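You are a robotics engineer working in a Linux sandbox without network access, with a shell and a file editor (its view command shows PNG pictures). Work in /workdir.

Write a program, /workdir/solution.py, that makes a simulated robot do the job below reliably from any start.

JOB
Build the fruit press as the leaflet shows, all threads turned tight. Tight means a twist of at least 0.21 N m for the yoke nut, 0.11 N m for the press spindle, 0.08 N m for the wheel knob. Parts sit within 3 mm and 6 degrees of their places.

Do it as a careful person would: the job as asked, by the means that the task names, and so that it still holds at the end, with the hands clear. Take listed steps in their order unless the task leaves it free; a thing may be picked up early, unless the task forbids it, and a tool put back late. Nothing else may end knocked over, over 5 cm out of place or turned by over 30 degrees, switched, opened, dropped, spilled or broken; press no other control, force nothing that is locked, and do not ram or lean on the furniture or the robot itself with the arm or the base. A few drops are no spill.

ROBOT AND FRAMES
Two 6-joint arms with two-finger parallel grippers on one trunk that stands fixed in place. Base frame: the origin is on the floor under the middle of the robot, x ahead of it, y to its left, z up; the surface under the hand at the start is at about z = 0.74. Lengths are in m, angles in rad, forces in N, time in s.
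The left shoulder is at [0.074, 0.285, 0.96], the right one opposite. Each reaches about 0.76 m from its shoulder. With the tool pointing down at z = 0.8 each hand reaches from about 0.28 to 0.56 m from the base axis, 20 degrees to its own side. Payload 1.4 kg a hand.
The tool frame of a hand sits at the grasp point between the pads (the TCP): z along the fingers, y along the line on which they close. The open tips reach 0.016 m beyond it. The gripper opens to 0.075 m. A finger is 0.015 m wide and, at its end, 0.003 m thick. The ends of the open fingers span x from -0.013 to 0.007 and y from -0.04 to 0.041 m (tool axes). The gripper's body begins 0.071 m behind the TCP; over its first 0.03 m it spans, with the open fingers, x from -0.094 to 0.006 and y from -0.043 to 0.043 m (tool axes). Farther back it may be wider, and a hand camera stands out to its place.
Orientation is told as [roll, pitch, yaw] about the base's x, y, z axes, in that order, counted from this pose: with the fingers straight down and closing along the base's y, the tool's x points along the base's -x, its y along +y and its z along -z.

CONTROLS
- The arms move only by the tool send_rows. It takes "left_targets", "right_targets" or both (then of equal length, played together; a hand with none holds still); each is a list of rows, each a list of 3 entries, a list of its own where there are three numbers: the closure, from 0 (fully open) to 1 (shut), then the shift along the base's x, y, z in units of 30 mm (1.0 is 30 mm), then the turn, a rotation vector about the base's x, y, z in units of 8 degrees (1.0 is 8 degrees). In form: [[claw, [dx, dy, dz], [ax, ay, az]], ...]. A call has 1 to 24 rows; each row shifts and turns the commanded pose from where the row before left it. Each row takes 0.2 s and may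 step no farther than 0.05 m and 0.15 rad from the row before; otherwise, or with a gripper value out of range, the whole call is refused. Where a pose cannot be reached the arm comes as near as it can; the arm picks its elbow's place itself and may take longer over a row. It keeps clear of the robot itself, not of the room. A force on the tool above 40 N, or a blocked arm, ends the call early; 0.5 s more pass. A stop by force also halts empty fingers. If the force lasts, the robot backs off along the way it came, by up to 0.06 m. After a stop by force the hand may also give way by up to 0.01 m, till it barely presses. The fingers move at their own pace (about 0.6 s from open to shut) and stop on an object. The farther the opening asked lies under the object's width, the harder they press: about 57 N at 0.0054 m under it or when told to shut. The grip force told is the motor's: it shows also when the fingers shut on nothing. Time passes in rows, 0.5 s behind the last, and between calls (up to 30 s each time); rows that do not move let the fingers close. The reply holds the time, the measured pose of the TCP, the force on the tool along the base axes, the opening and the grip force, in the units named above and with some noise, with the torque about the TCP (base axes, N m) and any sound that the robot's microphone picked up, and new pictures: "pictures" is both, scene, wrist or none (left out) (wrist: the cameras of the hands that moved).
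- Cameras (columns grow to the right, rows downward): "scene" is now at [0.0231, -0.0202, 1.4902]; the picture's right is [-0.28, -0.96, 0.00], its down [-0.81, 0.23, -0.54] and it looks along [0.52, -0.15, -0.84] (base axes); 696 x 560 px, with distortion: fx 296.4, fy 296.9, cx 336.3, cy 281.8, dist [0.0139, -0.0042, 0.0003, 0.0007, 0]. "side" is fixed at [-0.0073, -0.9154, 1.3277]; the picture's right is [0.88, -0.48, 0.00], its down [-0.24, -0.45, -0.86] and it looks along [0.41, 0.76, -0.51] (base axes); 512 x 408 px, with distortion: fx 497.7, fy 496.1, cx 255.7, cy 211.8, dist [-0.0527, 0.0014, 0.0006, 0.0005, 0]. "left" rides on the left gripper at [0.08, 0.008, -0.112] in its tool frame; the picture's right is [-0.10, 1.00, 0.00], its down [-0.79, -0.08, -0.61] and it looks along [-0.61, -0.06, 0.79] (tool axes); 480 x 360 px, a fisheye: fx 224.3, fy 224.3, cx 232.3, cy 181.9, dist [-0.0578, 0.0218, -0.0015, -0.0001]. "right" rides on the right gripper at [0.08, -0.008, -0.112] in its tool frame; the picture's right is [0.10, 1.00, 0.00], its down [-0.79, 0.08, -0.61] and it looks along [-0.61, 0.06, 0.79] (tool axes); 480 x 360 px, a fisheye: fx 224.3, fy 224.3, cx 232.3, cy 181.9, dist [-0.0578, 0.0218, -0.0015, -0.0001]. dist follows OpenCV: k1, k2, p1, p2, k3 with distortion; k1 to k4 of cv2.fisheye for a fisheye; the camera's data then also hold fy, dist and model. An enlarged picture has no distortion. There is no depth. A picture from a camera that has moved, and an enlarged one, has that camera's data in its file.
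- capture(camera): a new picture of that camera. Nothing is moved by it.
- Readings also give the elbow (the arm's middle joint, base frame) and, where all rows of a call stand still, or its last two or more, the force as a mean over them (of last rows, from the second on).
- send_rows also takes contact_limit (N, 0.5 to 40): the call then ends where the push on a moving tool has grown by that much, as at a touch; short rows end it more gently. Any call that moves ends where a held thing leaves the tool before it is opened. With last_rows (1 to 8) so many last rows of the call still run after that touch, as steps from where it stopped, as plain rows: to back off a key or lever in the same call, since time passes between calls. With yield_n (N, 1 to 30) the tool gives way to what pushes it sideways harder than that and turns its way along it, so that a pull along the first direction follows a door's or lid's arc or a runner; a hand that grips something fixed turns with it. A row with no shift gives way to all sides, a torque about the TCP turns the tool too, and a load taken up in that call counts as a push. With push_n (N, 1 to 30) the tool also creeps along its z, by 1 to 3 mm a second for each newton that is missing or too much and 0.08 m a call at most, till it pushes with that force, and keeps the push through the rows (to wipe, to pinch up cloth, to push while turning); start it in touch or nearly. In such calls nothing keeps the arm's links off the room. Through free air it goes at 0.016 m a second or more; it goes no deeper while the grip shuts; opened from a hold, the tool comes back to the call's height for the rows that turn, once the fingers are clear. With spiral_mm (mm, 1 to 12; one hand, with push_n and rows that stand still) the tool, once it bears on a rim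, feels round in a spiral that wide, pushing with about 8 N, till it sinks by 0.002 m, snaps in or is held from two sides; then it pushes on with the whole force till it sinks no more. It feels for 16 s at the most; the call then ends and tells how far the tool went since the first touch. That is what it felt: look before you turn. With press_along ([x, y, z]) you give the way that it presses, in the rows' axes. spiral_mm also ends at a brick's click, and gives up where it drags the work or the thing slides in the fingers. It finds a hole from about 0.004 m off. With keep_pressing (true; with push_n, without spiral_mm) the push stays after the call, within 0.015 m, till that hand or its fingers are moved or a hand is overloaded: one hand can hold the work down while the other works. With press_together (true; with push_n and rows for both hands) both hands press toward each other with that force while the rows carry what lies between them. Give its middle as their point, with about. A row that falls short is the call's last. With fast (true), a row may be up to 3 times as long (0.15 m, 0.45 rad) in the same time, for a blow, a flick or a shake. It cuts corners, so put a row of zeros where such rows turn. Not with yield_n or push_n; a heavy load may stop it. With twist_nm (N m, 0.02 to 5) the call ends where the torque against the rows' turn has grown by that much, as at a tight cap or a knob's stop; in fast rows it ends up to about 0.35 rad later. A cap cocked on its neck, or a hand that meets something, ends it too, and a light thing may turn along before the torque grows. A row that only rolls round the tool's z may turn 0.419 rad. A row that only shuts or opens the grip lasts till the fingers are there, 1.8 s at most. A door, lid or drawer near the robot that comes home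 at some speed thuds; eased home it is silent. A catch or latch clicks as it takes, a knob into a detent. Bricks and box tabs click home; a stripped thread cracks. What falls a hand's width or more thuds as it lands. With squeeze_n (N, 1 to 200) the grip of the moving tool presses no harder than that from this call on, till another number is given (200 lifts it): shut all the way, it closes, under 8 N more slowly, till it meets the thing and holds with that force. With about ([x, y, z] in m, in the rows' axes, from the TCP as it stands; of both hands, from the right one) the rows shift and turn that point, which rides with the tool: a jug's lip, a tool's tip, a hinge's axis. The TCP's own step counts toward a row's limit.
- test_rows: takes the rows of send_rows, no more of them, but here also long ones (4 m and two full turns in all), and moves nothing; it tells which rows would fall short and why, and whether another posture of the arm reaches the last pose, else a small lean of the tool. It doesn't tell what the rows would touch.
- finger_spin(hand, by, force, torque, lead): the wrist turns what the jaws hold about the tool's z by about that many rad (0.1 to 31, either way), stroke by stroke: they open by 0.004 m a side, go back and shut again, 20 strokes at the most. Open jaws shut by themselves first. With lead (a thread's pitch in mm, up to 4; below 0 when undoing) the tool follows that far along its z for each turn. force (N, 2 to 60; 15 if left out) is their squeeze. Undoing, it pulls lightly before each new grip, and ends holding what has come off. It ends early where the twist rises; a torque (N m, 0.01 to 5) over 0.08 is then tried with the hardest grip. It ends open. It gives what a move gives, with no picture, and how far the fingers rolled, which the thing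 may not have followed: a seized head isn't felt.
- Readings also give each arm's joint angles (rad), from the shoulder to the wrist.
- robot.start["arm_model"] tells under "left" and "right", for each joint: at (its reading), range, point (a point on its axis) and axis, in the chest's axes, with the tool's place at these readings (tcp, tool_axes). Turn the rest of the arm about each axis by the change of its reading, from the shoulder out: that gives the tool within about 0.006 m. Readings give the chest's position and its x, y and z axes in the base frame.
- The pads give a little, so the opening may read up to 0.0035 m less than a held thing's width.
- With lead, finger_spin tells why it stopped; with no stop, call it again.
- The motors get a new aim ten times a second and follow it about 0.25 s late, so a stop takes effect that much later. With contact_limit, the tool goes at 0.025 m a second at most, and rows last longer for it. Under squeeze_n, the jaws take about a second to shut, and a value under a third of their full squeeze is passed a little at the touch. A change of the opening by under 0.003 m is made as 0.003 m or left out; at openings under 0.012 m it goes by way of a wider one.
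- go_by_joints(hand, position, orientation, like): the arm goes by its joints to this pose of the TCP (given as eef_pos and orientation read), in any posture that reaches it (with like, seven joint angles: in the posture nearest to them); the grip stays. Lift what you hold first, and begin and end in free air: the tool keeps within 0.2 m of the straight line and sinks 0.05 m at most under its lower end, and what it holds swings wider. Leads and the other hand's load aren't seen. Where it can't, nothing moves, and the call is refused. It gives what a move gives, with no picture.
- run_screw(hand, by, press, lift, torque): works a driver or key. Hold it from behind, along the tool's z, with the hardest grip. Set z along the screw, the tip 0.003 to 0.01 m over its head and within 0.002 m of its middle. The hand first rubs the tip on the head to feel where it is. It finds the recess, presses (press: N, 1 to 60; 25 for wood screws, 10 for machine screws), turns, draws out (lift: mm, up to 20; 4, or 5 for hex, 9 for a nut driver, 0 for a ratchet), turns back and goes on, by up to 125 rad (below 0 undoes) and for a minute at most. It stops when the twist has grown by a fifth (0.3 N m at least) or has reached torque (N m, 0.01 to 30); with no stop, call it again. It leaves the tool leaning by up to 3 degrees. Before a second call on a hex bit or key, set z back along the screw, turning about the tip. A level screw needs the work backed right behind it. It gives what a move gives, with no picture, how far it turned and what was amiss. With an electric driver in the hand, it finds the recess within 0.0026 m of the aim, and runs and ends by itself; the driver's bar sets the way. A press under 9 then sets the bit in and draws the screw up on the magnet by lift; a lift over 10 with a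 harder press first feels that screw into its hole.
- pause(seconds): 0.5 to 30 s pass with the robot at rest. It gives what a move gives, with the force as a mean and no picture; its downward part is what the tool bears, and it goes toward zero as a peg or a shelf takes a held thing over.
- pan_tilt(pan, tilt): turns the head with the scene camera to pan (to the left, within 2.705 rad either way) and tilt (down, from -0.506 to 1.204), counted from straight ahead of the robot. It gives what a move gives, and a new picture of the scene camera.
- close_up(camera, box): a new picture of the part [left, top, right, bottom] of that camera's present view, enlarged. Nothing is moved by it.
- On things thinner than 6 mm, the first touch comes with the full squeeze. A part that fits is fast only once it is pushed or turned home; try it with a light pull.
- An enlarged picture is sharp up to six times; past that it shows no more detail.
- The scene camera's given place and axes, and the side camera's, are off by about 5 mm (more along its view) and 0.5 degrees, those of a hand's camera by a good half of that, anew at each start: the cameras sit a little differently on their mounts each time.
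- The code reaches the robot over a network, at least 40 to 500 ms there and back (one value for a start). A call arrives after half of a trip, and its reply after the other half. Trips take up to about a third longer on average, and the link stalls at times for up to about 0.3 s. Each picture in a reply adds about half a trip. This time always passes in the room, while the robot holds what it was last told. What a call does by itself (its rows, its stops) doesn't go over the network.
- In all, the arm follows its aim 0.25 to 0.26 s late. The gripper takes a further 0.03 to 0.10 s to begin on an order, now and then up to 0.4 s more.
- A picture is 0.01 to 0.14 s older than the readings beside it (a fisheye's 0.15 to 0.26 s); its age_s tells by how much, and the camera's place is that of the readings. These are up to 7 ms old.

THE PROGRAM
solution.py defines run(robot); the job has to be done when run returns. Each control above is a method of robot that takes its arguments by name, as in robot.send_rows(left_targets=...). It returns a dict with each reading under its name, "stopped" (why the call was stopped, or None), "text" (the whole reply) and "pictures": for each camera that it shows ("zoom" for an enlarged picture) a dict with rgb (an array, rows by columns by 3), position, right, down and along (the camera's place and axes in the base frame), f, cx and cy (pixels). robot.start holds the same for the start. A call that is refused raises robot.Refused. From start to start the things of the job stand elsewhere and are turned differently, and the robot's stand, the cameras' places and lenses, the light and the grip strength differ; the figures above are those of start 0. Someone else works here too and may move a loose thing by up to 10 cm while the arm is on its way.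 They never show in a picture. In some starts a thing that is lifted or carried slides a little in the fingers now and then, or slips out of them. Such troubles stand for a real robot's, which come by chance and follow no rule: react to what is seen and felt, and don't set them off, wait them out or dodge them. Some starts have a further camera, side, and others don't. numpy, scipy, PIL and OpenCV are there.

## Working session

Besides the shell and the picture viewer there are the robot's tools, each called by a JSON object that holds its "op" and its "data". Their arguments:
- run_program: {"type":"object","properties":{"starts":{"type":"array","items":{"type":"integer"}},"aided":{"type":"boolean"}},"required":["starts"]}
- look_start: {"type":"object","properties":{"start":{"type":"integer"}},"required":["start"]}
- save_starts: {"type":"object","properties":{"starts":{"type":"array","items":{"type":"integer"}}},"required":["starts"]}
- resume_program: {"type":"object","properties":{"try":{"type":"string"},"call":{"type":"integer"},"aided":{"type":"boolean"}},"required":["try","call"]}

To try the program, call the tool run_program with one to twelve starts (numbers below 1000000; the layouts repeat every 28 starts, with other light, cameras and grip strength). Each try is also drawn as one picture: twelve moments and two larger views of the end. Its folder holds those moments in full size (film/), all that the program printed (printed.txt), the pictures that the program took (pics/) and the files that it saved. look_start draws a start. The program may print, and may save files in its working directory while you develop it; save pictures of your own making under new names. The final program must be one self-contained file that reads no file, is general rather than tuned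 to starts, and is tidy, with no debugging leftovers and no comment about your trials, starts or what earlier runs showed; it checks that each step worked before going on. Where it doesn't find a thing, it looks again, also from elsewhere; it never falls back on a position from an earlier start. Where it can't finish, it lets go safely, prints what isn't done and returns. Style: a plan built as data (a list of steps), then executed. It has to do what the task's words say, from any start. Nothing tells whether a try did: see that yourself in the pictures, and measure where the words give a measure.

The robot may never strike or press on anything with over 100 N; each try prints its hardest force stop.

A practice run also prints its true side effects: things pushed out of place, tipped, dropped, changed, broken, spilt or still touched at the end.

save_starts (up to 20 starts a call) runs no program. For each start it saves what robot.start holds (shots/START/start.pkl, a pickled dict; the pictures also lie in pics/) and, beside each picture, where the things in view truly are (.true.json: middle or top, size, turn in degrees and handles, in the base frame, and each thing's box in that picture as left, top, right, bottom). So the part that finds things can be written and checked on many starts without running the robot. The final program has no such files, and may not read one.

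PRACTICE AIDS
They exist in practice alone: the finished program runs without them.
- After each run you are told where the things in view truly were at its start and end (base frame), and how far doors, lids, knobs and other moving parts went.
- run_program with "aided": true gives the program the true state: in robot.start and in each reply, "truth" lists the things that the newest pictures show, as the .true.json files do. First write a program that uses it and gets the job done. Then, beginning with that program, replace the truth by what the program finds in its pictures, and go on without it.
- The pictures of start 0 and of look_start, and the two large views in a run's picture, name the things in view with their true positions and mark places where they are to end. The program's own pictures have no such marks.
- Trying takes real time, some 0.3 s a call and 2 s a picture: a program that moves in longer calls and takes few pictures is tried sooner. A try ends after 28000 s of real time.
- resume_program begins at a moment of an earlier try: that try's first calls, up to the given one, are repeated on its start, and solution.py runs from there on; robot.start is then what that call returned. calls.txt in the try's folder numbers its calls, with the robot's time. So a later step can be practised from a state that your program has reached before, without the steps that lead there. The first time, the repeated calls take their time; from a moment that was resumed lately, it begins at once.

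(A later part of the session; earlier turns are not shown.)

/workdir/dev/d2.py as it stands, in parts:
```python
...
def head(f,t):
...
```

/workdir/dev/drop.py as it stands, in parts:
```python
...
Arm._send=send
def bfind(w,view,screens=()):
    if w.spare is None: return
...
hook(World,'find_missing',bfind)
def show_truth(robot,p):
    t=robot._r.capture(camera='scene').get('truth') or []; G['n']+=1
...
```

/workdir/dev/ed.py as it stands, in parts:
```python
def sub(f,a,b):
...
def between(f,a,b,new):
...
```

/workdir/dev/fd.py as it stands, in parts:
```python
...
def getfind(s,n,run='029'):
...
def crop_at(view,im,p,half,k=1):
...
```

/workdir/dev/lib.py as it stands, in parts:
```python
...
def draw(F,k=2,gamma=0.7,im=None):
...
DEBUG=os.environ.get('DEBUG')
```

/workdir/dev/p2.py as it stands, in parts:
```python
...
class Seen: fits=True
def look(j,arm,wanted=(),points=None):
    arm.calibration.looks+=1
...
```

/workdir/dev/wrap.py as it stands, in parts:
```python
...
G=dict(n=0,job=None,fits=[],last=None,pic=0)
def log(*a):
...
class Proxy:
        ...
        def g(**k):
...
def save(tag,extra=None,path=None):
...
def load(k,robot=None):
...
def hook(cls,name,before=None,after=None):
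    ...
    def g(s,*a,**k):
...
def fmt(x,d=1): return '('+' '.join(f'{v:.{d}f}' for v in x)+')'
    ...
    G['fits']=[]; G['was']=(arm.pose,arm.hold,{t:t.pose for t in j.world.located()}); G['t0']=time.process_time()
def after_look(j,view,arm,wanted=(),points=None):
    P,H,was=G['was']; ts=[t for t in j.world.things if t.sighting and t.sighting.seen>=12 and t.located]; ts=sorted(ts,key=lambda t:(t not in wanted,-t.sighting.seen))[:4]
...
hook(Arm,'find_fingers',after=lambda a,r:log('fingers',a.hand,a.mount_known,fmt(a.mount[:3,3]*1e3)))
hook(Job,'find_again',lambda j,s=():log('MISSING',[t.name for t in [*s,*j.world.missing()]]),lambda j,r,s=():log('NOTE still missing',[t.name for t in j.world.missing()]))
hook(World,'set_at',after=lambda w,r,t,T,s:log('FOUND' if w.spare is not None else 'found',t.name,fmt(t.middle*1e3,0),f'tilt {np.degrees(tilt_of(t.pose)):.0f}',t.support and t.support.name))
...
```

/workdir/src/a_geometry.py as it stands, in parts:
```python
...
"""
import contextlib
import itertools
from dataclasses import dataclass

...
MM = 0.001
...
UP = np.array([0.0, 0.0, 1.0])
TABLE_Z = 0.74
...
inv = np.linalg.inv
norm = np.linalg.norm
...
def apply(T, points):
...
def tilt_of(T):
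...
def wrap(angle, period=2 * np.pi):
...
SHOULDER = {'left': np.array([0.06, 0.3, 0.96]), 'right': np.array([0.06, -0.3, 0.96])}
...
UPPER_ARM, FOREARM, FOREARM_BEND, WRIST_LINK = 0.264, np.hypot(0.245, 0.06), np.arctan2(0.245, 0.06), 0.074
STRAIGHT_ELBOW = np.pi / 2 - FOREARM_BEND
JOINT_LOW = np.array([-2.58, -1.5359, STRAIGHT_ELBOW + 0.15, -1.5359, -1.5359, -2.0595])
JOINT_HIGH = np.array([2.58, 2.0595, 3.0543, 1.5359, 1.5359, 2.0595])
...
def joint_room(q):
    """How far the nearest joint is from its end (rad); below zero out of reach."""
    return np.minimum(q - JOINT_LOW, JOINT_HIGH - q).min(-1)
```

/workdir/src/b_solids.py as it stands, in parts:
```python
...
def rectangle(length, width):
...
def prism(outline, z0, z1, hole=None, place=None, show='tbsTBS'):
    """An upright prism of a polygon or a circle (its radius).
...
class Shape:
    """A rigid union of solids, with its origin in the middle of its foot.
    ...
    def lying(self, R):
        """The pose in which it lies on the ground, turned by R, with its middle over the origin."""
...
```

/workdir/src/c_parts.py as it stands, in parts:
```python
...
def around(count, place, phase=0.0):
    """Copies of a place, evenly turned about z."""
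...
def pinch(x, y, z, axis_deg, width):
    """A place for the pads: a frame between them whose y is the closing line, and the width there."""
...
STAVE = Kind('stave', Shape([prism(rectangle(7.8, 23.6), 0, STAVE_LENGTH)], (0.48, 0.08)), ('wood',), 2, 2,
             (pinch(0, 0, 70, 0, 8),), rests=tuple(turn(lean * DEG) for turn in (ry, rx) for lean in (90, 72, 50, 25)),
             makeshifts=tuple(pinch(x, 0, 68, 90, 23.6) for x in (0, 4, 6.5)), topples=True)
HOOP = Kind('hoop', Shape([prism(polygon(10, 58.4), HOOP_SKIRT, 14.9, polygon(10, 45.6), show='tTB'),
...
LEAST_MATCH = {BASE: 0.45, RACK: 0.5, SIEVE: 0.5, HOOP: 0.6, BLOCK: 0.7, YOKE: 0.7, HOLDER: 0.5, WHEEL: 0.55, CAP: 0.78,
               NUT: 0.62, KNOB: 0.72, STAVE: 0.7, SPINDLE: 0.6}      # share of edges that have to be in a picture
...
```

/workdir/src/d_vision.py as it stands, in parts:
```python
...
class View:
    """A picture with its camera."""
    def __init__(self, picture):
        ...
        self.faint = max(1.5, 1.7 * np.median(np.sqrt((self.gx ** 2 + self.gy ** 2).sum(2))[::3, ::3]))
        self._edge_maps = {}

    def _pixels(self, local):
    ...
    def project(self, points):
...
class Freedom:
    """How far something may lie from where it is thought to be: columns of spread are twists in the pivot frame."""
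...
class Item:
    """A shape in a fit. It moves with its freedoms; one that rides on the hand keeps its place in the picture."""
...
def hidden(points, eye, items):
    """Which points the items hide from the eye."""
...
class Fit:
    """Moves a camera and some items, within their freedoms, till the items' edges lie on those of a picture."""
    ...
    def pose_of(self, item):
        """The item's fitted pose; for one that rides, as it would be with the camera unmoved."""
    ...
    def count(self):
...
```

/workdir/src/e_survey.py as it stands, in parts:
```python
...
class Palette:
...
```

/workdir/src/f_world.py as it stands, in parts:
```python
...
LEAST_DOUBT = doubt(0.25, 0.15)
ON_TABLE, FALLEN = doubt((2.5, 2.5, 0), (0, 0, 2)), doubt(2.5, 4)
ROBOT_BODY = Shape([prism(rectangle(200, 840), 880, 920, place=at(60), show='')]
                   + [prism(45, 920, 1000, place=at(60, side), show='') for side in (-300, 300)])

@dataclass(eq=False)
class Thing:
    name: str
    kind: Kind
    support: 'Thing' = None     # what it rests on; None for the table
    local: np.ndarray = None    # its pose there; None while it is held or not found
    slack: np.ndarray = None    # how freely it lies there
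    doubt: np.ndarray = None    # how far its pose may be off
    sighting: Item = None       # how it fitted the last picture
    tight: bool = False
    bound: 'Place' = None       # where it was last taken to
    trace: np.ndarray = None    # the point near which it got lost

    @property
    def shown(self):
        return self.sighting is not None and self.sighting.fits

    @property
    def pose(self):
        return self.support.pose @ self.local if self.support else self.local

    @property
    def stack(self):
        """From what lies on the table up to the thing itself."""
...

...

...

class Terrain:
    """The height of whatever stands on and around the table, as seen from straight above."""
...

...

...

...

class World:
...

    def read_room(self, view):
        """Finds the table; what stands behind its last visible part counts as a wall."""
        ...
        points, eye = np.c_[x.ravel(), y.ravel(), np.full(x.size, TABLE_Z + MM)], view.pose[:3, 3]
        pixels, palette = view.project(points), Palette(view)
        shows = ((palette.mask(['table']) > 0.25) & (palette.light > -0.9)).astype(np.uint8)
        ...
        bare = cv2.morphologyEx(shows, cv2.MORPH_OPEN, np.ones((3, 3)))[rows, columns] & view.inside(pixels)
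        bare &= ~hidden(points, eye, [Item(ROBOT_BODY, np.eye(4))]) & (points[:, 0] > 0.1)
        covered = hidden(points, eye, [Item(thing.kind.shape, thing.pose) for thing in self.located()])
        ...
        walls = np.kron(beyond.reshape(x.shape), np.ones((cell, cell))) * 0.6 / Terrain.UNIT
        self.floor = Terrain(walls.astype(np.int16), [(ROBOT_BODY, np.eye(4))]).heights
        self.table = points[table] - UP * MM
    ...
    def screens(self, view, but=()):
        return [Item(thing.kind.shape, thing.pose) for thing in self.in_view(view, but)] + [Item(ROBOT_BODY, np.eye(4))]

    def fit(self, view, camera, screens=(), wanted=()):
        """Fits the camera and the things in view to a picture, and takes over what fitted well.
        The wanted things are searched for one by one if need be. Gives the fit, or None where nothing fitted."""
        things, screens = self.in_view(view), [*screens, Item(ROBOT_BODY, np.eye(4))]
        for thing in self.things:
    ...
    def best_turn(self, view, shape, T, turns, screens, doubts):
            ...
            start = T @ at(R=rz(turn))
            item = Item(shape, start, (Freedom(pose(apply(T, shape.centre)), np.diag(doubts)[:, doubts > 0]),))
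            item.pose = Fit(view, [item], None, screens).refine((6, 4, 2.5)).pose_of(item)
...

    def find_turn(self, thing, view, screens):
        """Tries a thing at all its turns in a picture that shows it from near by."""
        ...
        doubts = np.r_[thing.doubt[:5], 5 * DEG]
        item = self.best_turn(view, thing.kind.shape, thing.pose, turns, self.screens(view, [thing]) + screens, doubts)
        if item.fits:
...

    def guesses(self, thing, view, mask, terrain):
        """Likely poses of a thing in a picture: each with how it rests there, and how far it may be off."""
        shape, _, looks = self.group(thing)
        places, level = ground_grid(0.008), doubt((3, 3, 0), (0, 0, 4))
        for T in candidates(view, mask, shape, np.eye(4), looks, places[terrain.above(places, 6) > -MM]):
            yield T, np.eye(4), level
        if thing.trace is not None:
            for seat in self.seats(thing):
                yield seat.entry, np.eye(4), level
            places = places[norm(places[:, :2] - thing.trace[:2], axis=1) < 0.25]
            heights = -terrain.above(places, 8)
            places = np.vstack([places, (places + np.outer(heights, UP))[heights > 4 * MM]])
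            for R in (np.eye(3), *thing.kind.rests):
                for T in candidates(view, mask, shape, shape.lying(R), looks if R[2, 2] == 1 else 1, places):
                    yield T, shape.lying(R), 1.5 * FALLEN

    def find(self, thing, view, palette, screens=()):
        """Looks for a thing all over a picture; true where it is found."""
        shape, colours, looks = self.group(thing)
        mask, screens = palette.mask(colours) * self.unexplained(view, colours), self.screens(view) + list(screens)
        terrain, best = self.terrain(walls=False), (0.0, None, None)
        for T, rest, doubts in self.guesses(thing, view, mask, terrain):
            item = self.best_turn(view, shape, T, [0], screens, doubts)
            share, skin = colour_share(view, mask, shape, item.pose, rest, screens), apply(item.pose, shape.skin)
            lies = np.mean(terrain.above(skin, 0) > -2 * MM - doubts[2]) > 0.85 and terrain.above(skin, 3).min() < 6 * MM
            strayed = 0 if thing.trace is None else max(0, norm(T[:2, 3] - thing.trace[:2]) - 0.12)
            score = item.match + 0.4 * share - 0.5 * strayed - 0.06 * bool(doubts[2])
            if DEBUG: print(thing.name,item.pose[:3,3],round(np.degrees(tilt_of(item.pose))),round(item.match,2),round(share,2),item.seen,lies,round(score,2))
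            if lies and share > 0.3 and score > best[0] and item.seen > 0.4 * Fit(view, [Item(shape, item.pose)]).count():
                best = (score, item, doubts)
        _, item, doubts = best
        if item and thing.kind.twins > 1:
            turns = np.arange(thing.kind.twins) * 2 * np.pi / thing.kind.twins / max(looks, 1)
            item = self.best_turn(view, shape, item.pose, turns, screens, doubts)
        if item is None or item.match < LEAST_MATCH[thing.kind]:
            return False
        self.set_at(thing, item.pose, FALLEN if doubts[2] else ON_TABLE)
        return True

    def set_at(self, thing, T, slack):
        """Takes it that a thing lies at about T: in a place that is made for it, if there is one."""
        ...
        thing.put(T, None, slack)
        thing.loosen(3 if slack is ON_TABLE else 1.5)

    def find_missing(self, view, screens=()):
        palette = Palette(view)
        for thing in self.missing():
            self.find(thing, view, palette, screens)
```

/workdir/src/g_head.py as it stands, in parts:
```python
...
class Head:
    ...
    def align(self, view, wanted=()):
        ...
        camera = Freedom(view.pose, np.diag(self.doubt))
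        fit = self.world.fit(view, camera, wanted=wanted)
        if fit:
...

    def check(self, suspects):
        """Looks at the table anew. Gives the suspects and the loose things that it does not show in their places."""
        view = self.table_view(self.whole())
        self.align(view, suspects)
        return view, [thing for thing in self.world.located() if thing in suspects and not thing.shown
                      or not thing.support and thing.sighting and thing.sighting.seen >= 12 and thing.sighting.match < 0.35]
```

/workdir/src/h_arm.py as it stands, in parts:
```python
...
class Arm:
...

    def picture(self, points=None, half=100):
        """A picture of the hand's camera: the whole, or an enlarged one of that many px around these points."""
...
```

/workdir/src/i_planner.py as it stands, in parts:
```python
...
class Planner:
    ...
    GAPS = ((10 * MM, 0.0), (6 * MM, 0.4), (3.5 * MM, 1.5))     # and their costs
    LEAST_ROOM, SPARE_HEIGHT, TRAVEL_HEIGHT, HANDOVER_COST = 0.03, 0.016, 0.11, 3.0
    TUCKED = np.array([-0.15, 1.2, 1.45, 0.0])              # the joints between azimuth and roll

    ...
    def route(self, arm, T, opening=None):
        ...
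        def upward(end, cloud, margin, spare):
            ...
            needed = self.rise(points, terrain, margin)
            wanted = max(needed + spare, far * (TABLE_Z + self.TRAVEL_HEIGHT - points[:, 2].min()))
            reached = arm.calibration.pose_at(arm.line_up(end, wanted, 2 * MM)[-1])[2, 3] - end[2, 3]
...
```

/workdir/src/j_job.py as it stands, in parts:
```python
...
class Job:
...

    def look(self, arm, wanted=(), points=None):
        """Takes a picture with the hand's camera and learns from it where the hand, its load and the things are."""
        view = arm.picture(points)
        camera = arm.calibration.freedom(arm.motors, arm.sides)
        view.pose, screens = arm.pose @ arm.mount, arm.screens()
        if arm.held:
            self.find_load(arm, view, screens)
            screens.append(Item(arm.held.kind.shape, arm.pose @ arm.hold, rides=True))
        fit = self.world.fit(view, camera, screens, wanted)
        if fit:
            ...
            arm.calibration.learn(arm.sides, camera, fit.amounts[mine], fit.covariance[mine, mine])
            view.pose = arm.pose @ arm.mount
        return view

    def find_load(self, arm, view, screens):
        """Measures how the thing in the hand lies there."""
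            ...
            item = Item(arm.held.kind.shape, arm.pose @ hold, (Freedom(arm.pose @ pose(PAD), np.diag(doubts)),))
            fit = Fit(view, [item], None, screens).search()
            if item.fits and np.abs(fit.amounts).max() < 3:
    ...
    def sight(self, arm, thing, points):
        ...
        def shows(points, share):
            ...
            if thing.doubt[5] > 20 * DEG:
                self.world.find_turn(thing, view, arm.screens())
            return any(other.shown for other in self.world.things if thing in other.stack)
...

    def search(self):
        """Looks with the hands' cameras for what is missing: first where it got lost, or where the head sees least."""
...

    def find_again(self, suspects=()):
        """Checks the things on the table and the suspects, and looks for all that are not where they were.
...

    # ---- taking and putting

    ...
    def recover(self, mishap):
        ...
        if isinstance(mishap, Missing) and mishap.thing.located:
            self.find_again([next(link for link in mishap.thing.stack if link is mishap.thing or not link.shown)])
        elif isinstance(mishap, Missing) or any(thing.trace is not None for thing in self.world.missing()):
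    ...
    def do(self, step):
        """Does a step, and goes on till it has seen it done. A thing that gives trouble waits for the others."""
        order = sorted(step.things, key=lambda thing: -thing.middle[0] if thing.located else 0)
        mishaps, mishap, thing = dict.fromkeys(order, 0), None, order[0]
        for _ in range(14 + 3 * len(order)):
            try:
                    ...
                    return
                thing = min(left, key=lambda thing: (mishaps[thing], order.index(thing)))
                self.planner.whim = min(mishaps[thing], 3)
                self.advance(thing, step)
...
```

```bash
cd /workdir/dev; cat > e_.py <<'E'
from ed import *
sub('a_geometry.py','''    """How far the nearest joint is from its end (rad); below zero out of reach."""
    return np.minimum(q - JOINT_LOW, JOINT_HIGH - q).min(-1)''','''    """How far the nearest joint is from its end (rad); 0.1 rad also stand for 0.01 m that the arm can still stretch."""
    bend, least = q[..., 2] - STRAIGHT_ELBOW, JOINT_LOW[2] - STRAIGHT_ELBOW
    stretch = (UPPER_ARM + FOREARM) / 8 * (bend * np.abs(bend) - least ** 2)
    return np.minimum(np.minimum(q - JOINT_LOW + [0, 0, 9, 0, 0, 0], JOINT_HIGH - q).min(-1), 10 * stretch)''')
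sub('f_world.py',"doubt(2.5, 4)\n","doubt(4, 5)\n")
sub('f_world.py',"yield T, shape.lying(R), 1.5 * FALLEN","yield T, shape.lying(R), FALLEN")
sub('f_world.py',"""            heights = -terrain.above(places, 8)
            places = np.vstack([places, (places + np.outer(heights, UP))[heights > 4 * MM]])
""","""            places = np.unique(np.vstack([places] + [places - np.outer(terrain.above(places, margin), UP)
                                                     for margin in (0, 8)]), axis=0)
""")
sub('f_world.py',"""        palette = Palette(view)
        for thing in self.missing():
            self.find(thing, view, palette, screens)
""","""        palette, in_vain = Palette(view), set()
        for thing in self.missing():
            if thing.kind not in in_vain and not self.find(thing, view, palette, screens):
                in_vain.add(thing.kind)
""")
sub('f_world.py',"""    @property
    def pose(self):
        return self.support.pose @ self.local if self.support else self.local

    @property
    def stack""","""    @property
    def absent(self):
        return self.sighting is not None and self.sighting.seen >= 12 and self.sighting.match < 0.35

    @property
    def pose(self):
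        return self.support.pose @ self.local if self.support else self.local

    @property
    def stack""")
between('g_head.py',"    def check(self, suspects):",None,'''    def check(self, suspects):
        """Looks at the table anew. Gives the picture, and the things that it does not show where they were."""
        world, view = self.world, self.table_view(self.whole())
        loose = [thing for thing in world.located() if thing.support in (None, world.rack)]
        for thing in loose:
            thing.loosen(1)
        self.align(view, [*loose, *suspects])
        gone = [thing for thing in loose if thing.absent] + [thing for thing in suspects if not thing.shown]
        return view, {next(link for link in thing.stack if link in gone) for thing in gone}
''')
between('j_job.py',"    def find_again(self, suspects=()):","    # ---- taking",'''    def find_again(self, suspect=None):
        """Checks the loose things and the one that a hand has missed, and looks for all that are not where they were.

        One that shows nowhere else is taken to be in its place still, unless it may have fallen over."""
        for arm in self.arms:
            self.park(arm)
        view, gone = self.head.check(suspect.stack if suspect else ())
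        mistaken = suspect and suspect.slack is FALLEN
        before = [(thing, thing.support, thing.local, thing.middle) for thing in gone | ({suspect} if mistaken else set())]
        for thing, _, _, middle in before:
            thing.lose(middle)
        if not mistaken:
            self.world.find_missing(view)
        self.search()
        for thing, support, local, _ in before:
            if thing.local is None and thing.slack is not FALLEN and not (support is self.world.rack and thing.absent):
                thing.support, thing.local = support, local

''')
sub('j_job.py',"self.find_again([next(link for link in mishap.thing.stack if link is mishap.thing or not link.shown)])","self.find_again(mishap.thing)")
sub('/workdir/dev/wrap.py',"lambda j,s=():log('MISSING',[t.name for t in [*s,*j.world.missing()]]),lambda j,r,s=()","lambda j,s=None:log('MISSING',s and s.name,[t.name for t in j.world.missing()]),lambda j,r,s=None")
E
python3 e_.py; cat > tmpq.py <<'E'
from fd import *
import lib
rows=[]; lib.log=sys.modules['wrap'].log=lambda *a:None
for s in map(int,sys.argv[1:]):
    row=[]
    for f in sorted(glob.glob(f'/workdir/runs/029_start{s}/finds/*')):
        n=int(f[-8:-4]); job,v,scr=getfind(s,n); w=job.world
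        if scr or len(row)>=4: continue
        t0=time.time()
        for t in w.staves:
            if t.located and not t.support: t.lose(t.middle)
        job.head.whole=lambda:None; job.head.table_view=lambda w:v
        _,gone=job.head.check(())
        for t in gone: t.lose(t.middle)
        m=w.missing(); w.find_missing(v)
        print(s,n,round(time.time()-t0),' '.join(f"{t.name.split()[-1]}:"+(fmt(t.middle*1e3,0)+f'{np.degrees(tilt_of(t.pose)):.0f}' if t.located else '-') for t in m))
        F=Fit(v,[Item(t.kind.shape,t.pose) for t in w.located() if t.kind is STAVE],None,w.screens(v,w.staves)).refine((2,))
        row.append(crop_at(v,draw(F,1),w.rack.middle,(230,130)))
    rows.append(np.hstack(row))
cv2.imwrite(f'../v/f{s}.jpg',np.vstack(rows))
E
export OMP_NUM_THREADS=1 OPENBLAS_NUM_THREADS=1; python3 tmpq.py 0 2 > /tmp/a.txt & python3 tmpq.py 3 4 >/tmp/b.txt; wait; cat /tmp/a.txt /tmp/b.txt; python3 -c "
import cv2,numpy as np
cv2.imwrite('../v/a.jpg',np.vstack([cv2.imread('../v/f2.jpg'),cv2.imread('../v/f4.jpg')]))"
```

```text
0 35 3 1:(515 -452 765)73
0 57 5 1:(318 -404 789)52 8:(521 -458 755)74
0 78 7 1:(318 -404 789)51 5:(331 -223 751)88 8:(515 -452 765)73
0 99 9 1:(350 -277 768)90 5:(331 -223 751)88 8:(318 -404 788)52 10:(515 -452 764)73
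2 36 3 1:-
2 59 3 1:- 8:-
2 83 5 1:(216 -321 786)0 5:- 8:-
2 104 3 1:- 8:- 10:-
3 38 6 1:(345 -297 767)89 4:(346 -185 752)93 5:(321 -239 784)65
3 59 10 1:(345 -297 767)90 4:(304 -520 751)84 5:(346 -185 752)92 6:(321 -465 771)54 7:- 8:-
3 78 9 1:(345 -297 767)90 4:(304 -520 751)84 5:(346 -185 752)92 6:- 7:- 8:-
3 99 14 1:(345 -297 767)90 4:(303 -520 750)84 5:(378 -208 753)73 6:(319 -447 780)54 7:(335 -401 763)72 8:(339 -155 776)25 10:(334 -375 798)25
4 37 11 1:(209 -361 743)91 2:(334 -171 768)51 3:(300 -281 781)51 4:(320 -229 774)52 5:(278 -326 796)50
4 60 7 1:(209 -361 743)90 2:(334 -173 767)49 3:- 4:- 5:- 8:-
4 79 13 1:(209 -361 743)90 2:(334 -171 768)49 3:(319 -229 774)53 4:(301 -285 773)55 5:(278 -327 795)51 8:(256 -363 798)25
4 119 13 nut:(332 -54 748)0 1:(209 -361 743)91 2:(334 -173 767)52 3:(319 -229 774)53 4:(300 -281 781)51 5:(367 -234 783)72 8:(487 -359 756)72
```

View /workdir/v/a.jpg

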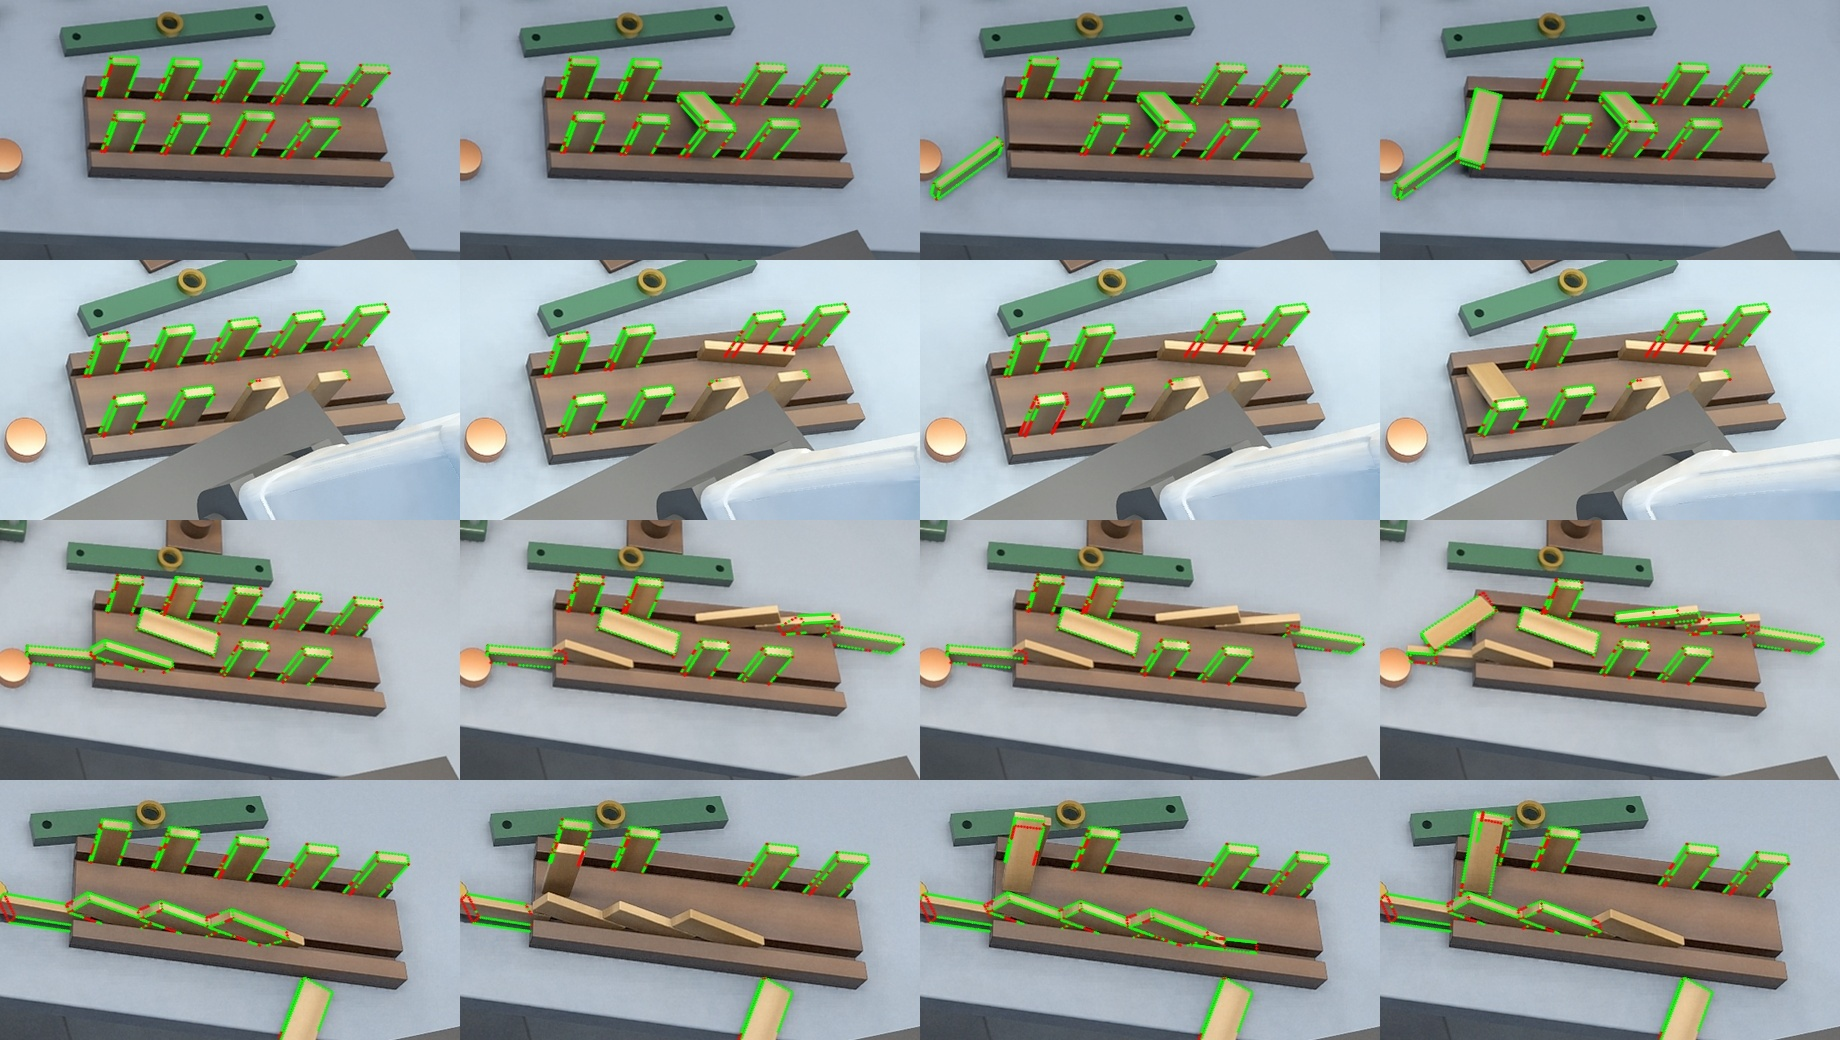

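```bash
cd /workdir/dev; cat > e_.py <<'E'
from ed import *
sub('d_vision.py',"        self._edge_maps = {}\n","        self.screens, self._edge_maps = [], {}      # screens: the parts of the hand in it\n\n    @functools.cached_property\n    def palette(self):\n        return Palette(self)\n")
sub('a_geometry.py',"import contextlib\n","import contextlib\nimport functools\n")
sub('f_world.py',"pixels, palette = view.project(points), Palette(view)","pixels, palette = view.project(points), view.palette")
sub('f_world.py',"""        return [Item(thing.kind.shape, thing.pose) for thing in self.in_view(view, but)] + [Item(ROBOT_BODY, np.eye(4))]""",
"""        return [*(Item(thing.kind.shape, thing.pose) for thing in self.in_view(view, but)), *view.screens, ROBOT]""")
sub('f_world.py',"def fit(self, view, camera, screens=(), wanted=()):","def fit(self, view, camera, wanted=()):")
sub('f_world.py',"[*screens, Item(ROBOT_BODY, np.eye(4))]","[*view.screens, ROBOT]")
sub('f_world.py',"hidden(points, eye, [Item(ROBOT_BODY, np.eye(4))])","hidden(points, eye, [ROBOT])")
sub('f_world.py',"[(ROBOT_BODY, np.eye(4))]).heights","[(ROBOT.shape, ROBOT.pose), (MAST, ROBOT.pose)]).heights")
between('f_world.py',"ROBOT_BODY = Shape(","@dataclass(eq=False)\nclass Thing",'''ROBOT = Item(Shape([prism(rectangle(200, 840), 880, 920, place=at(60), show='')]
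                   + [prism(45, 920, 1000, place=at(60, side), show='') for side in (-300, 300)]), np.eye(4))
MAST = Shape([prism(100, 920, 1450)])


''')
sub('f_world.py',"def find_turn(self, thing, view, screens):","def find_turn(self, thing, view):")
sub('f_world.py',"self.screens(view, [thing]) + screens, doubts)","self.screens(view, [thing]), doubts)")
between('f_world.py',"    def guesses(self, thing","    def set_at(",'''    def guesses(self, thing, view, mask, terrain):
        """Likely poses of a thing in a picture: each with how it rests there, and how far it may be off."""
        shape, _, looks = self.group(thing)
        places, level = ground_grid(0.008), doubt((3, 3, 0), (0, 0, 4))
        for T in candidates(view, mask, shape, np.eye(4), looks, places[terrain.above(places, 6) > -MM]):
            yield T, np.eye(4), level
        if thing.trace is not None:
            for seat in self.seats(thing):
                yield seat.entry, np.eye(4), level
            places = places[norm(places[:, :2] - thing.trace[:2], axis=1) < 0.25]
            places = np.unique(np.vstack([places] + [places - np.outer(terrain.above(places, margin), UP)
                                                     for margin in (0, 8)]), axis=0)
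            for R in (np.eye(3), *thing.kind.rests):
                for T in candidates(view, mask, shape, shape.lying(R), looks if R[2, 2] == 1 else 1, places, 6):
                    yield T, shape.lying(R), FALLEN

    def find(self, thing, views):
        """Looks for a thing in pictures of the same scene; true where it is found. One that fell has to show in two."""
        shape, colours, looks = self.group(thing)
        masks = {view: view.palette.mask(colours) * self.unexplained(view, colours) for view in views}
        screens, terrain = {view: self.screens(view) for view in views}, self.terrain(walls=False)

        def rated(T, rest, doubts, items):
            whole = {view: Fit(view, [Item(shape, T)]).count() for view in items}
            items = {view: item for view, item in items.items() if item.seen > max(20, 0.4 * whole[view])}
            skin = apply(T, shape.skin)
            if not items or np.mean(terrain.above(skin, 0) > -2 * MM - doubts[2]) < 0.85 or terrain.clear(skin, 3, 8):
                return None
            share = np.mean([colour_share(view, masks[view], shape, T, rest, screens[view]) for view in items])
            match = np.mean([item.match for item in items.values()]) + 0.06 * min(len(items) - 1, 2)
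            strayed = 0 if thing.trace is None else max(0, norm(T[:2, 3] - thing.trace[:2]) - 0.15)
            score = match + 0.4 * share - 0.5 * strayed - 0.06 * bool(doubts[2])
            return Guess(T, rest, doubts, list(items), match, score) if share > 0.3 else None

        def in_all(guess):
            order = guess.views + [view for view in views if view not in guess.views]
            free, fit = spread_about(shape, guess.pose, guess.doubts), None
            for view in order:
                item = Item(shape, guess.pose, (free,))
                fit = Fit(view, [item], freedom(view.pose, 0.7, 0.1), screens[view], fit).search(2, 2000)
            items = {view: Item(shape, fit.pose_of(item)) for view in order}
            for view in order:
                Fit(view, [items[view]], freedom(view.pose, 0.7, 0.1), screens[view]).refine((3, 2.5))
            return rated(fit.pose_of(item), guess.rest, guess.doubts, items)

        guesses = []
        for view in views[-2:]:
            for T, rest, doubts in self.guesses(thing, view, masks[view], terrain):
                item = self.best_turn(view, shape, T, [0], screens[view], doubts)
                guesses.append(rated(item.pose, rest, doubts, {view: item}))
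        guesses = sorted(filter(None, guesses), key=lambda guess: -guess.score)
        if len(views) > 1:
            guesses = sorted(filter(None, map(in_all, guesses[:16])), key=lambda guess: -guess.score)
        if DEBUG: [print(thing.name,(apply(g.pose,shape.centre)*1e3).round(),round(np.degrees(tilt_of(g.pose))),len(g.views),round(g.match,2),round(g.score,2)) for g in guesses[:4]]
        if not guesses or guesses[0].doubts is FALLEN and len(guesses[0].views) < 2:
            return False
        best, view = guesses[0], guesses[0].views[0]
        if thing.kind.twins > 1:
            turns = np.arange(thing.kind.twins) * 2 * np.pi / thing.kind.twins / max(looks, 1)
            item = self.best_turn(view, shape, best.pose, turns, screens[view], best.doubts)
            best.pose, best.match = item.pose, max(item.match, best.match)
        if best.match >= LEAST_MATCH[thing.kind]:
            self.set_at(thing, best.pose, FALLEN if best.doubts is FALLEN else ON_TABLE)
        return thing.located

''')
sub('f_world.py',"(Freedom(pose(apply(T, shape.centre)), np.diag(doubts)[:, doubts > 0]),)","(spread_about(shape, T, doubts),)")
sub('f_world.py',"class Terrain:",'''@dataclass
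class Guess:
    """Where a thing may be, and how well that agrees with the pictures that show the place."""
    pose: np.ndarray
    rest: np.ndarray
    doubts: np.ndarray
    views: list
    match: float
    score: float


def spread_about(shape, T, doubts):
    return Freedom(pose(apply(T, shape.centre)), np.diag(doubts)[:, doubts > 0])


class Terrain:''')
sub('f_world.py',"thing.loosen(3 if slack is ON_TABLE else 1.5)","thing.loosen(3 * (slack is ON_TABLE))")
between('f_world.py',"    def find_missing(",None,'''    def find_missing(self, views):
        in_vain = set()
        for thing in self.missing():
            if thing.kind not in in_vain and not self.find(thing, views):
                in_vain.add(thing.kind)
''')
sub('g_head.py',"self.world.find_missing(view)","self.world.find_missing([view])")
sub('g_head.py',"self.world.fit(view, camera, wanted=wanted)","self.world.fit(view, camera, wanted)")
sub('j_job.py','''    def look(self, arm, wanted=(), points=None):''','''    def look(self, arm, wanted=(), points=None, half=100):''')
sub('j_job.py','''        view = arm.picture(points)''','''        view = arm.picture(points, half)''')
sub('j_job.py','''        view.pose, screens = arm.pose @ arm.mount, arm.screens()
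        if arm.held:
            self.find_load(arm, view, screens)
            screens.append(Item(arm.held.kind.shape, arm.pose @ arm.hold, rides=True))
        fit = self.world.fit(view, camera, screens, wanted)''','''        view.pose, view.screens = arm.pose @ arm.mount, arm.screens()
        if arm.held:
            self.find_load(arm, view)
            view.screens.append(Item(arm.held.kind.shape, arm.pose @ arm.hold, rides=True))
        fit = self.world.fit(view, camera, wanted)''')
sub('j_job.py',"""            view.pose = arm.pose @ arm.mount
        return view""","""            moved, view.pose = arm.pose @ arm.mount @ inv(view.pose), arm.pose @ arm.mount
            for item in view.screens:
                item.pose = moved @ item.pose
        return view""")
sub('j_job.py',"def find_load(self, arm, view, screens):","def find_load(self, arm, view):")
sub('j_job.py',"fit = Fit(view, [item], None, screens).search()","fit = Fit(view, [item], None, view.screens).search()")
sub('j_job.py',"find_turn(thing, view, arm.screens())","find_turn(thing, view)")
between('j_job.py',"    def search(self):","    def find_again(",'''    def search(self, views=()):
        """Looks with the hands' cameras for what is missing: from all sides where it got lost, and then around."""
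        world, views = self.world, list(views)
        traces = [thing.trace for thing in world.missing() if thing.trace is not None]
        middles = traces or [thing.middle for thing in world.located()]
        grid = sorted((point for point in ground_grid(0.15) if point[0] > 0.15
                       and any(norm(point[:2] - middle[:2]) < 0.25 for middle in middles)),
                      key=lambda point: min([norm(point - trace) for trace in traces], default=point[0]))
        for side, point in [(side, None) for side in (0, 1.2, -1.2, 0.6) if traces] + [(0, point) for point in grid]:
            if not world.missing():
                return
            if point is None:
                point = np.r_[np.mean([thing.trace for thing in world.missing() if thing.trace is not None] or traces, 0)[:2],
                              TABLE_Z + 0.02]
            side += self.planner.whim * self.planner.chance.uniform(-0.3, 0.3)
            arm = next((arm for arm in sorted(self.arms, key=lambda arm: norm(point - SHOULDER[arm.hand]))
                        if self.planner.outlook(arm, point, side) is not None), None)
            if arm:
                with contextlib.suppress(Failed):
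                    self.calibrate(arm)
                    self.travel(arm, self.planner.outlook(arm, point, side), 0.07)
                    self.look(arm)
                    views.append(self.look(arm, (), point[None], 135))
                    world.find_missing(views[:1] + views[1:][-3:])

''')
between('j_job.py',"        mistaken = suspect and","        for thing, support, local, _ in before:",'''        gone |= {suspect} if suspect and suspect.slack is FALLEN else set()
        before = [(thing, thing.support, thing.local, thing.middle) for thing in gone]
        for thing, _, _, middle in before:
            thing.lose(middle)
        self.world.find_missing([view])
        self.search([view])
''')
sub('h_arm.py',"def picture(self, points=None, half=100):","def picture(self, points, half):")
sub('i_planner.py',"wanted = max(needed + spare, far * (TABLE_Z + self.TRAVEL_HEIGHT - points[:, 2].min()))","wanted = max(needed + spare, far * (TABLE_Z + self.TRAVEL_HEIGHTS[bool(arm.held)] - points[:, 2].min()))")
sub('i_planner.py',"    LEAST_ROOM, SPARE_HEIGHT, TRAVEL_HEIGHT, HANDOVER_COST = 0.03, 0.016, 0.11, 3.0\n","    TRAVEL_HEIGHTS = (0.11, 0.05)                           # of an empty hand, and of a load\n    LEAST_ROOM, SPARE_HEIGHT, HANDOVER_COST = 0.03, 0.016, 3.0\n")
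sub('j_job.py',"order = sorted(step.things, key=lambda thing: -thing.middle[0] if thing.located else 0)","order = sorted(step.things, key=lambda thing: norm(thing.middle - self.world.base.middle) if thing.located else 1)")
sub('j_job.py',"thing = min(left, key=lambda thing: (mishaps[thing], order.index(thing)))\n                self.planner.whim = min(mishaps[thing], 3)",
"thing = min(left, key=lambda thing: (mishaps[thing] + self.world.buried(thing), order.index(thing)))\n                self.planner.whim = min(0.7 * mishaps[thing], 2.5)")
sub('j_job.py',"range(14 + 3 * len(order))","range(14 + 6 * len(order))")
sub('f_world.py',"    def read_room(self, view):",'''    def buried(self, thing):
        """Whether a thing is lost, or has fallen and lies under another."""
        return not thing.located or thing.slack is FALLEN and not self.terrain([thing]).clear(
            apply(thing.pose, thing.kind.shape.skin), 0, -12)

    def read_room(self, view):''')
sub('c_parts.py',"makeshifts=tuple(pinch(x, 0, 68, 90, 23.6) for x in (0, 4, 6.5)), topples=True)","makeshifts=(*(pinch(x, 0, 68, 90, 23.6) for x in (0, 4, 6.5)), *(pinch(0, y, 68, 0, 8) for y in (8, 14))),\n             topples=True)")
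sub('/workdir/dev/wrap.py',"def after_look(j,view,arm,wanted=(),points=None):","def after_look(j,view,arm,wanted=(),points=None,half=0):")
sub('/workdir/dev/p2.py',"def look(j,arm,wanted=(),points=None):","def look(j,arm,wanted=(),points=None,half=0):")
between('/workdir/dev/drop.py',"def bfind","def show_truth",'''def bfind(w,views):
    if w.spare is None: return
    os.makedirs('finds',exist_ok=True)
    vs=[(dict(rgb=cv2.imencode('.png',view.rgb)[1],f=view.focal[0],fy=view.focal[1],cx=view.centre[0],cy=view.centre[1],model=view.model,dist=view.dist,position=view.pose[:3,3],right=view.pose[:3,0],down=view.pose[:3,1],along=view.pose[:3,2]),[(i.shape is PALM,i.pose) for i in view.screens]) for view in views]
    save('',vs,f"finds/{G['n']:04d}.pkl")
hook(World,'find_missing',bfind)
''')
E
python3 e_.py; cat > fd.py <<'E'
from wrap import *
import lib
lib.ROBOT_BODY=ROBOT.shape
def mkview(v,scr):
    v['rgb']=cv2.imdecode(v['rgb'],1); view=View(v); view.screens=[Item(PALM if p else FINGERS[(-1,1)[k-1]],T,rides=True) for k,(p,T) in enumerate(scr)]; return view
def getfind(s,n,run='029'):
    job,_,vs=load(f'/workdir/runs/{run}_start{s}/finds/{n:04d}.pkl'); G['job']=job
    for t in job.world.things:
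        if t.slack is not None and np.allclose(t.slack,FALLEN): t.slack=FALLEN
    return job,[mkview(*x) for x in (vs if isinstance(vs,list) else [vs])]
def crop_at(view,im,p,half,k=1):
    u=view.project(p).astype(int)*k; half=np.array(half)*k; im=np.pad(im,((600,600),(600,600),(0,0))); u+=600
    return im[u[1]-half[1]:u[1]+half[1],u[0]-half[0]:u[0]+half[0]]
def over(w,v,k=1): return draw(Fit(v,[Item(t.kind.shape,t.pose) for t in w.located() if t.kind is STAVE],freedom(v.pose,.7,.1),w.screens(v,w.staves)).refine((2,)),k)
E
cat > tmpq.py <<'E'
from fd import *
rows=[]; sys.modules['wrap'].log=lambda *a:None
for s in map(int,sys.argv[1:]):
    row=[]; ns=[int(f[-8:-4]) for f in sorted(glob.glob(f'/workdir/runs/029_start{s}/finds/*'))]
    for n,n2 in zip(ns,ns[1:]):
        job,(v,)=getfind(s,n); w=job.world; _,(v2,)=getfind(s,n2)
        if v.screens or len(row)>=4 or not v2.screens: continue
        t0=time.time()
        for t in w.staves:
            if t.located and not t.support: t.lose(t.middle)
        job.head.whole=lambda:None; job.head.table_view=lambda w:v
        _,gone=job.head.check(())
        for t in gone: t.lose(t.middle)
        m=w.missing(); w.find_missing([v,v2])
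        print(s,n,round(time.time()-t0),' '.join(f"{t.name.split()[-1]}:"+(fmt(t.middle*1e3,0)+f'{np.degrees(tilt_of(t.pose)):.0f}' if t.located else '-') for t in m))
        row.append(crop_at(v,over(w,v),w.rack.middle,(230,130)))
    rows.append(np.hstack(row+[row[0]*0]*(4-len(row))))
cv2.imwrite(f'../v/f{s}.jpg',np.vstack(rows))
E
export OMP_NUM_THREADS=1 OPENBLAS_NUM_THREADS=1; python3 tmpq.py 0 2 > /tmp/a.txt & python3 tmpq.py 3 4 >/tmp/b.txt; wait; cat /tmp/a.txt /tmp/b.txt; python3 -c "
import cv2,numpy as np
cv2.imwrite('../v/a.jpg',np.vstack([cv2.imread('../v/f2.jpg'),cv2.imread('../v/f4.jpg')]))"
```

```text
0 35 6 1:(254 -481 764)90
0 57 6 1:- 8:-
0 78 6 1:- 5:- 8:-
0 99 6 1:- 5:- 8:- 10:-
2 36 6 1:-
2 59 10 1:(208 -483 779)90 8:-
2 83 6 1:- 5:- 8:-
2 104 11 1:(244 -327 790)49 8:- 10:-
3 38 15 1:(324 -242 774)65 4:(344 -296 769)90 5:-
3 59 31 1:(339 -398 770)67 4:(345 -297 768)90 5:(308 -259 799)28 6:(304 -519 751)84 7:(346 -184 753)91 8:(320 -452 774)104
3 78 21 1:(303 -517 754)96 4:(344 -296 769)90 5:(308 -258 797)28 6:- 7:- 8:-
3 99 36 1:(344 -296 769)90 4:(304 -519 751)84 5:(374 -201 763)86 6:(309 -259 797)27 7:(318 -449 778)108 8:(338 -396 774)106 10:(345 -184 753)91
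4 37 25 1:(209 -362 742)89 2:(334 -177 765)77 3:(317 -237 773)69 4:(297 -294 776)78 5:(280 -337 781)59
4 60 33 1:(209 -361 743)90 2:(342 -180 753)89 3:(302 -283 774)49 4:(281 -339 777)59 5:(320 -232 770)57 8:-
4 79 7 1:- 2:- 3:- 4:- 5:- 8:-
4 119 8 nut:(332 -55 748)0 1:- 2:- 3:- 4:- 5:- 8:-
```

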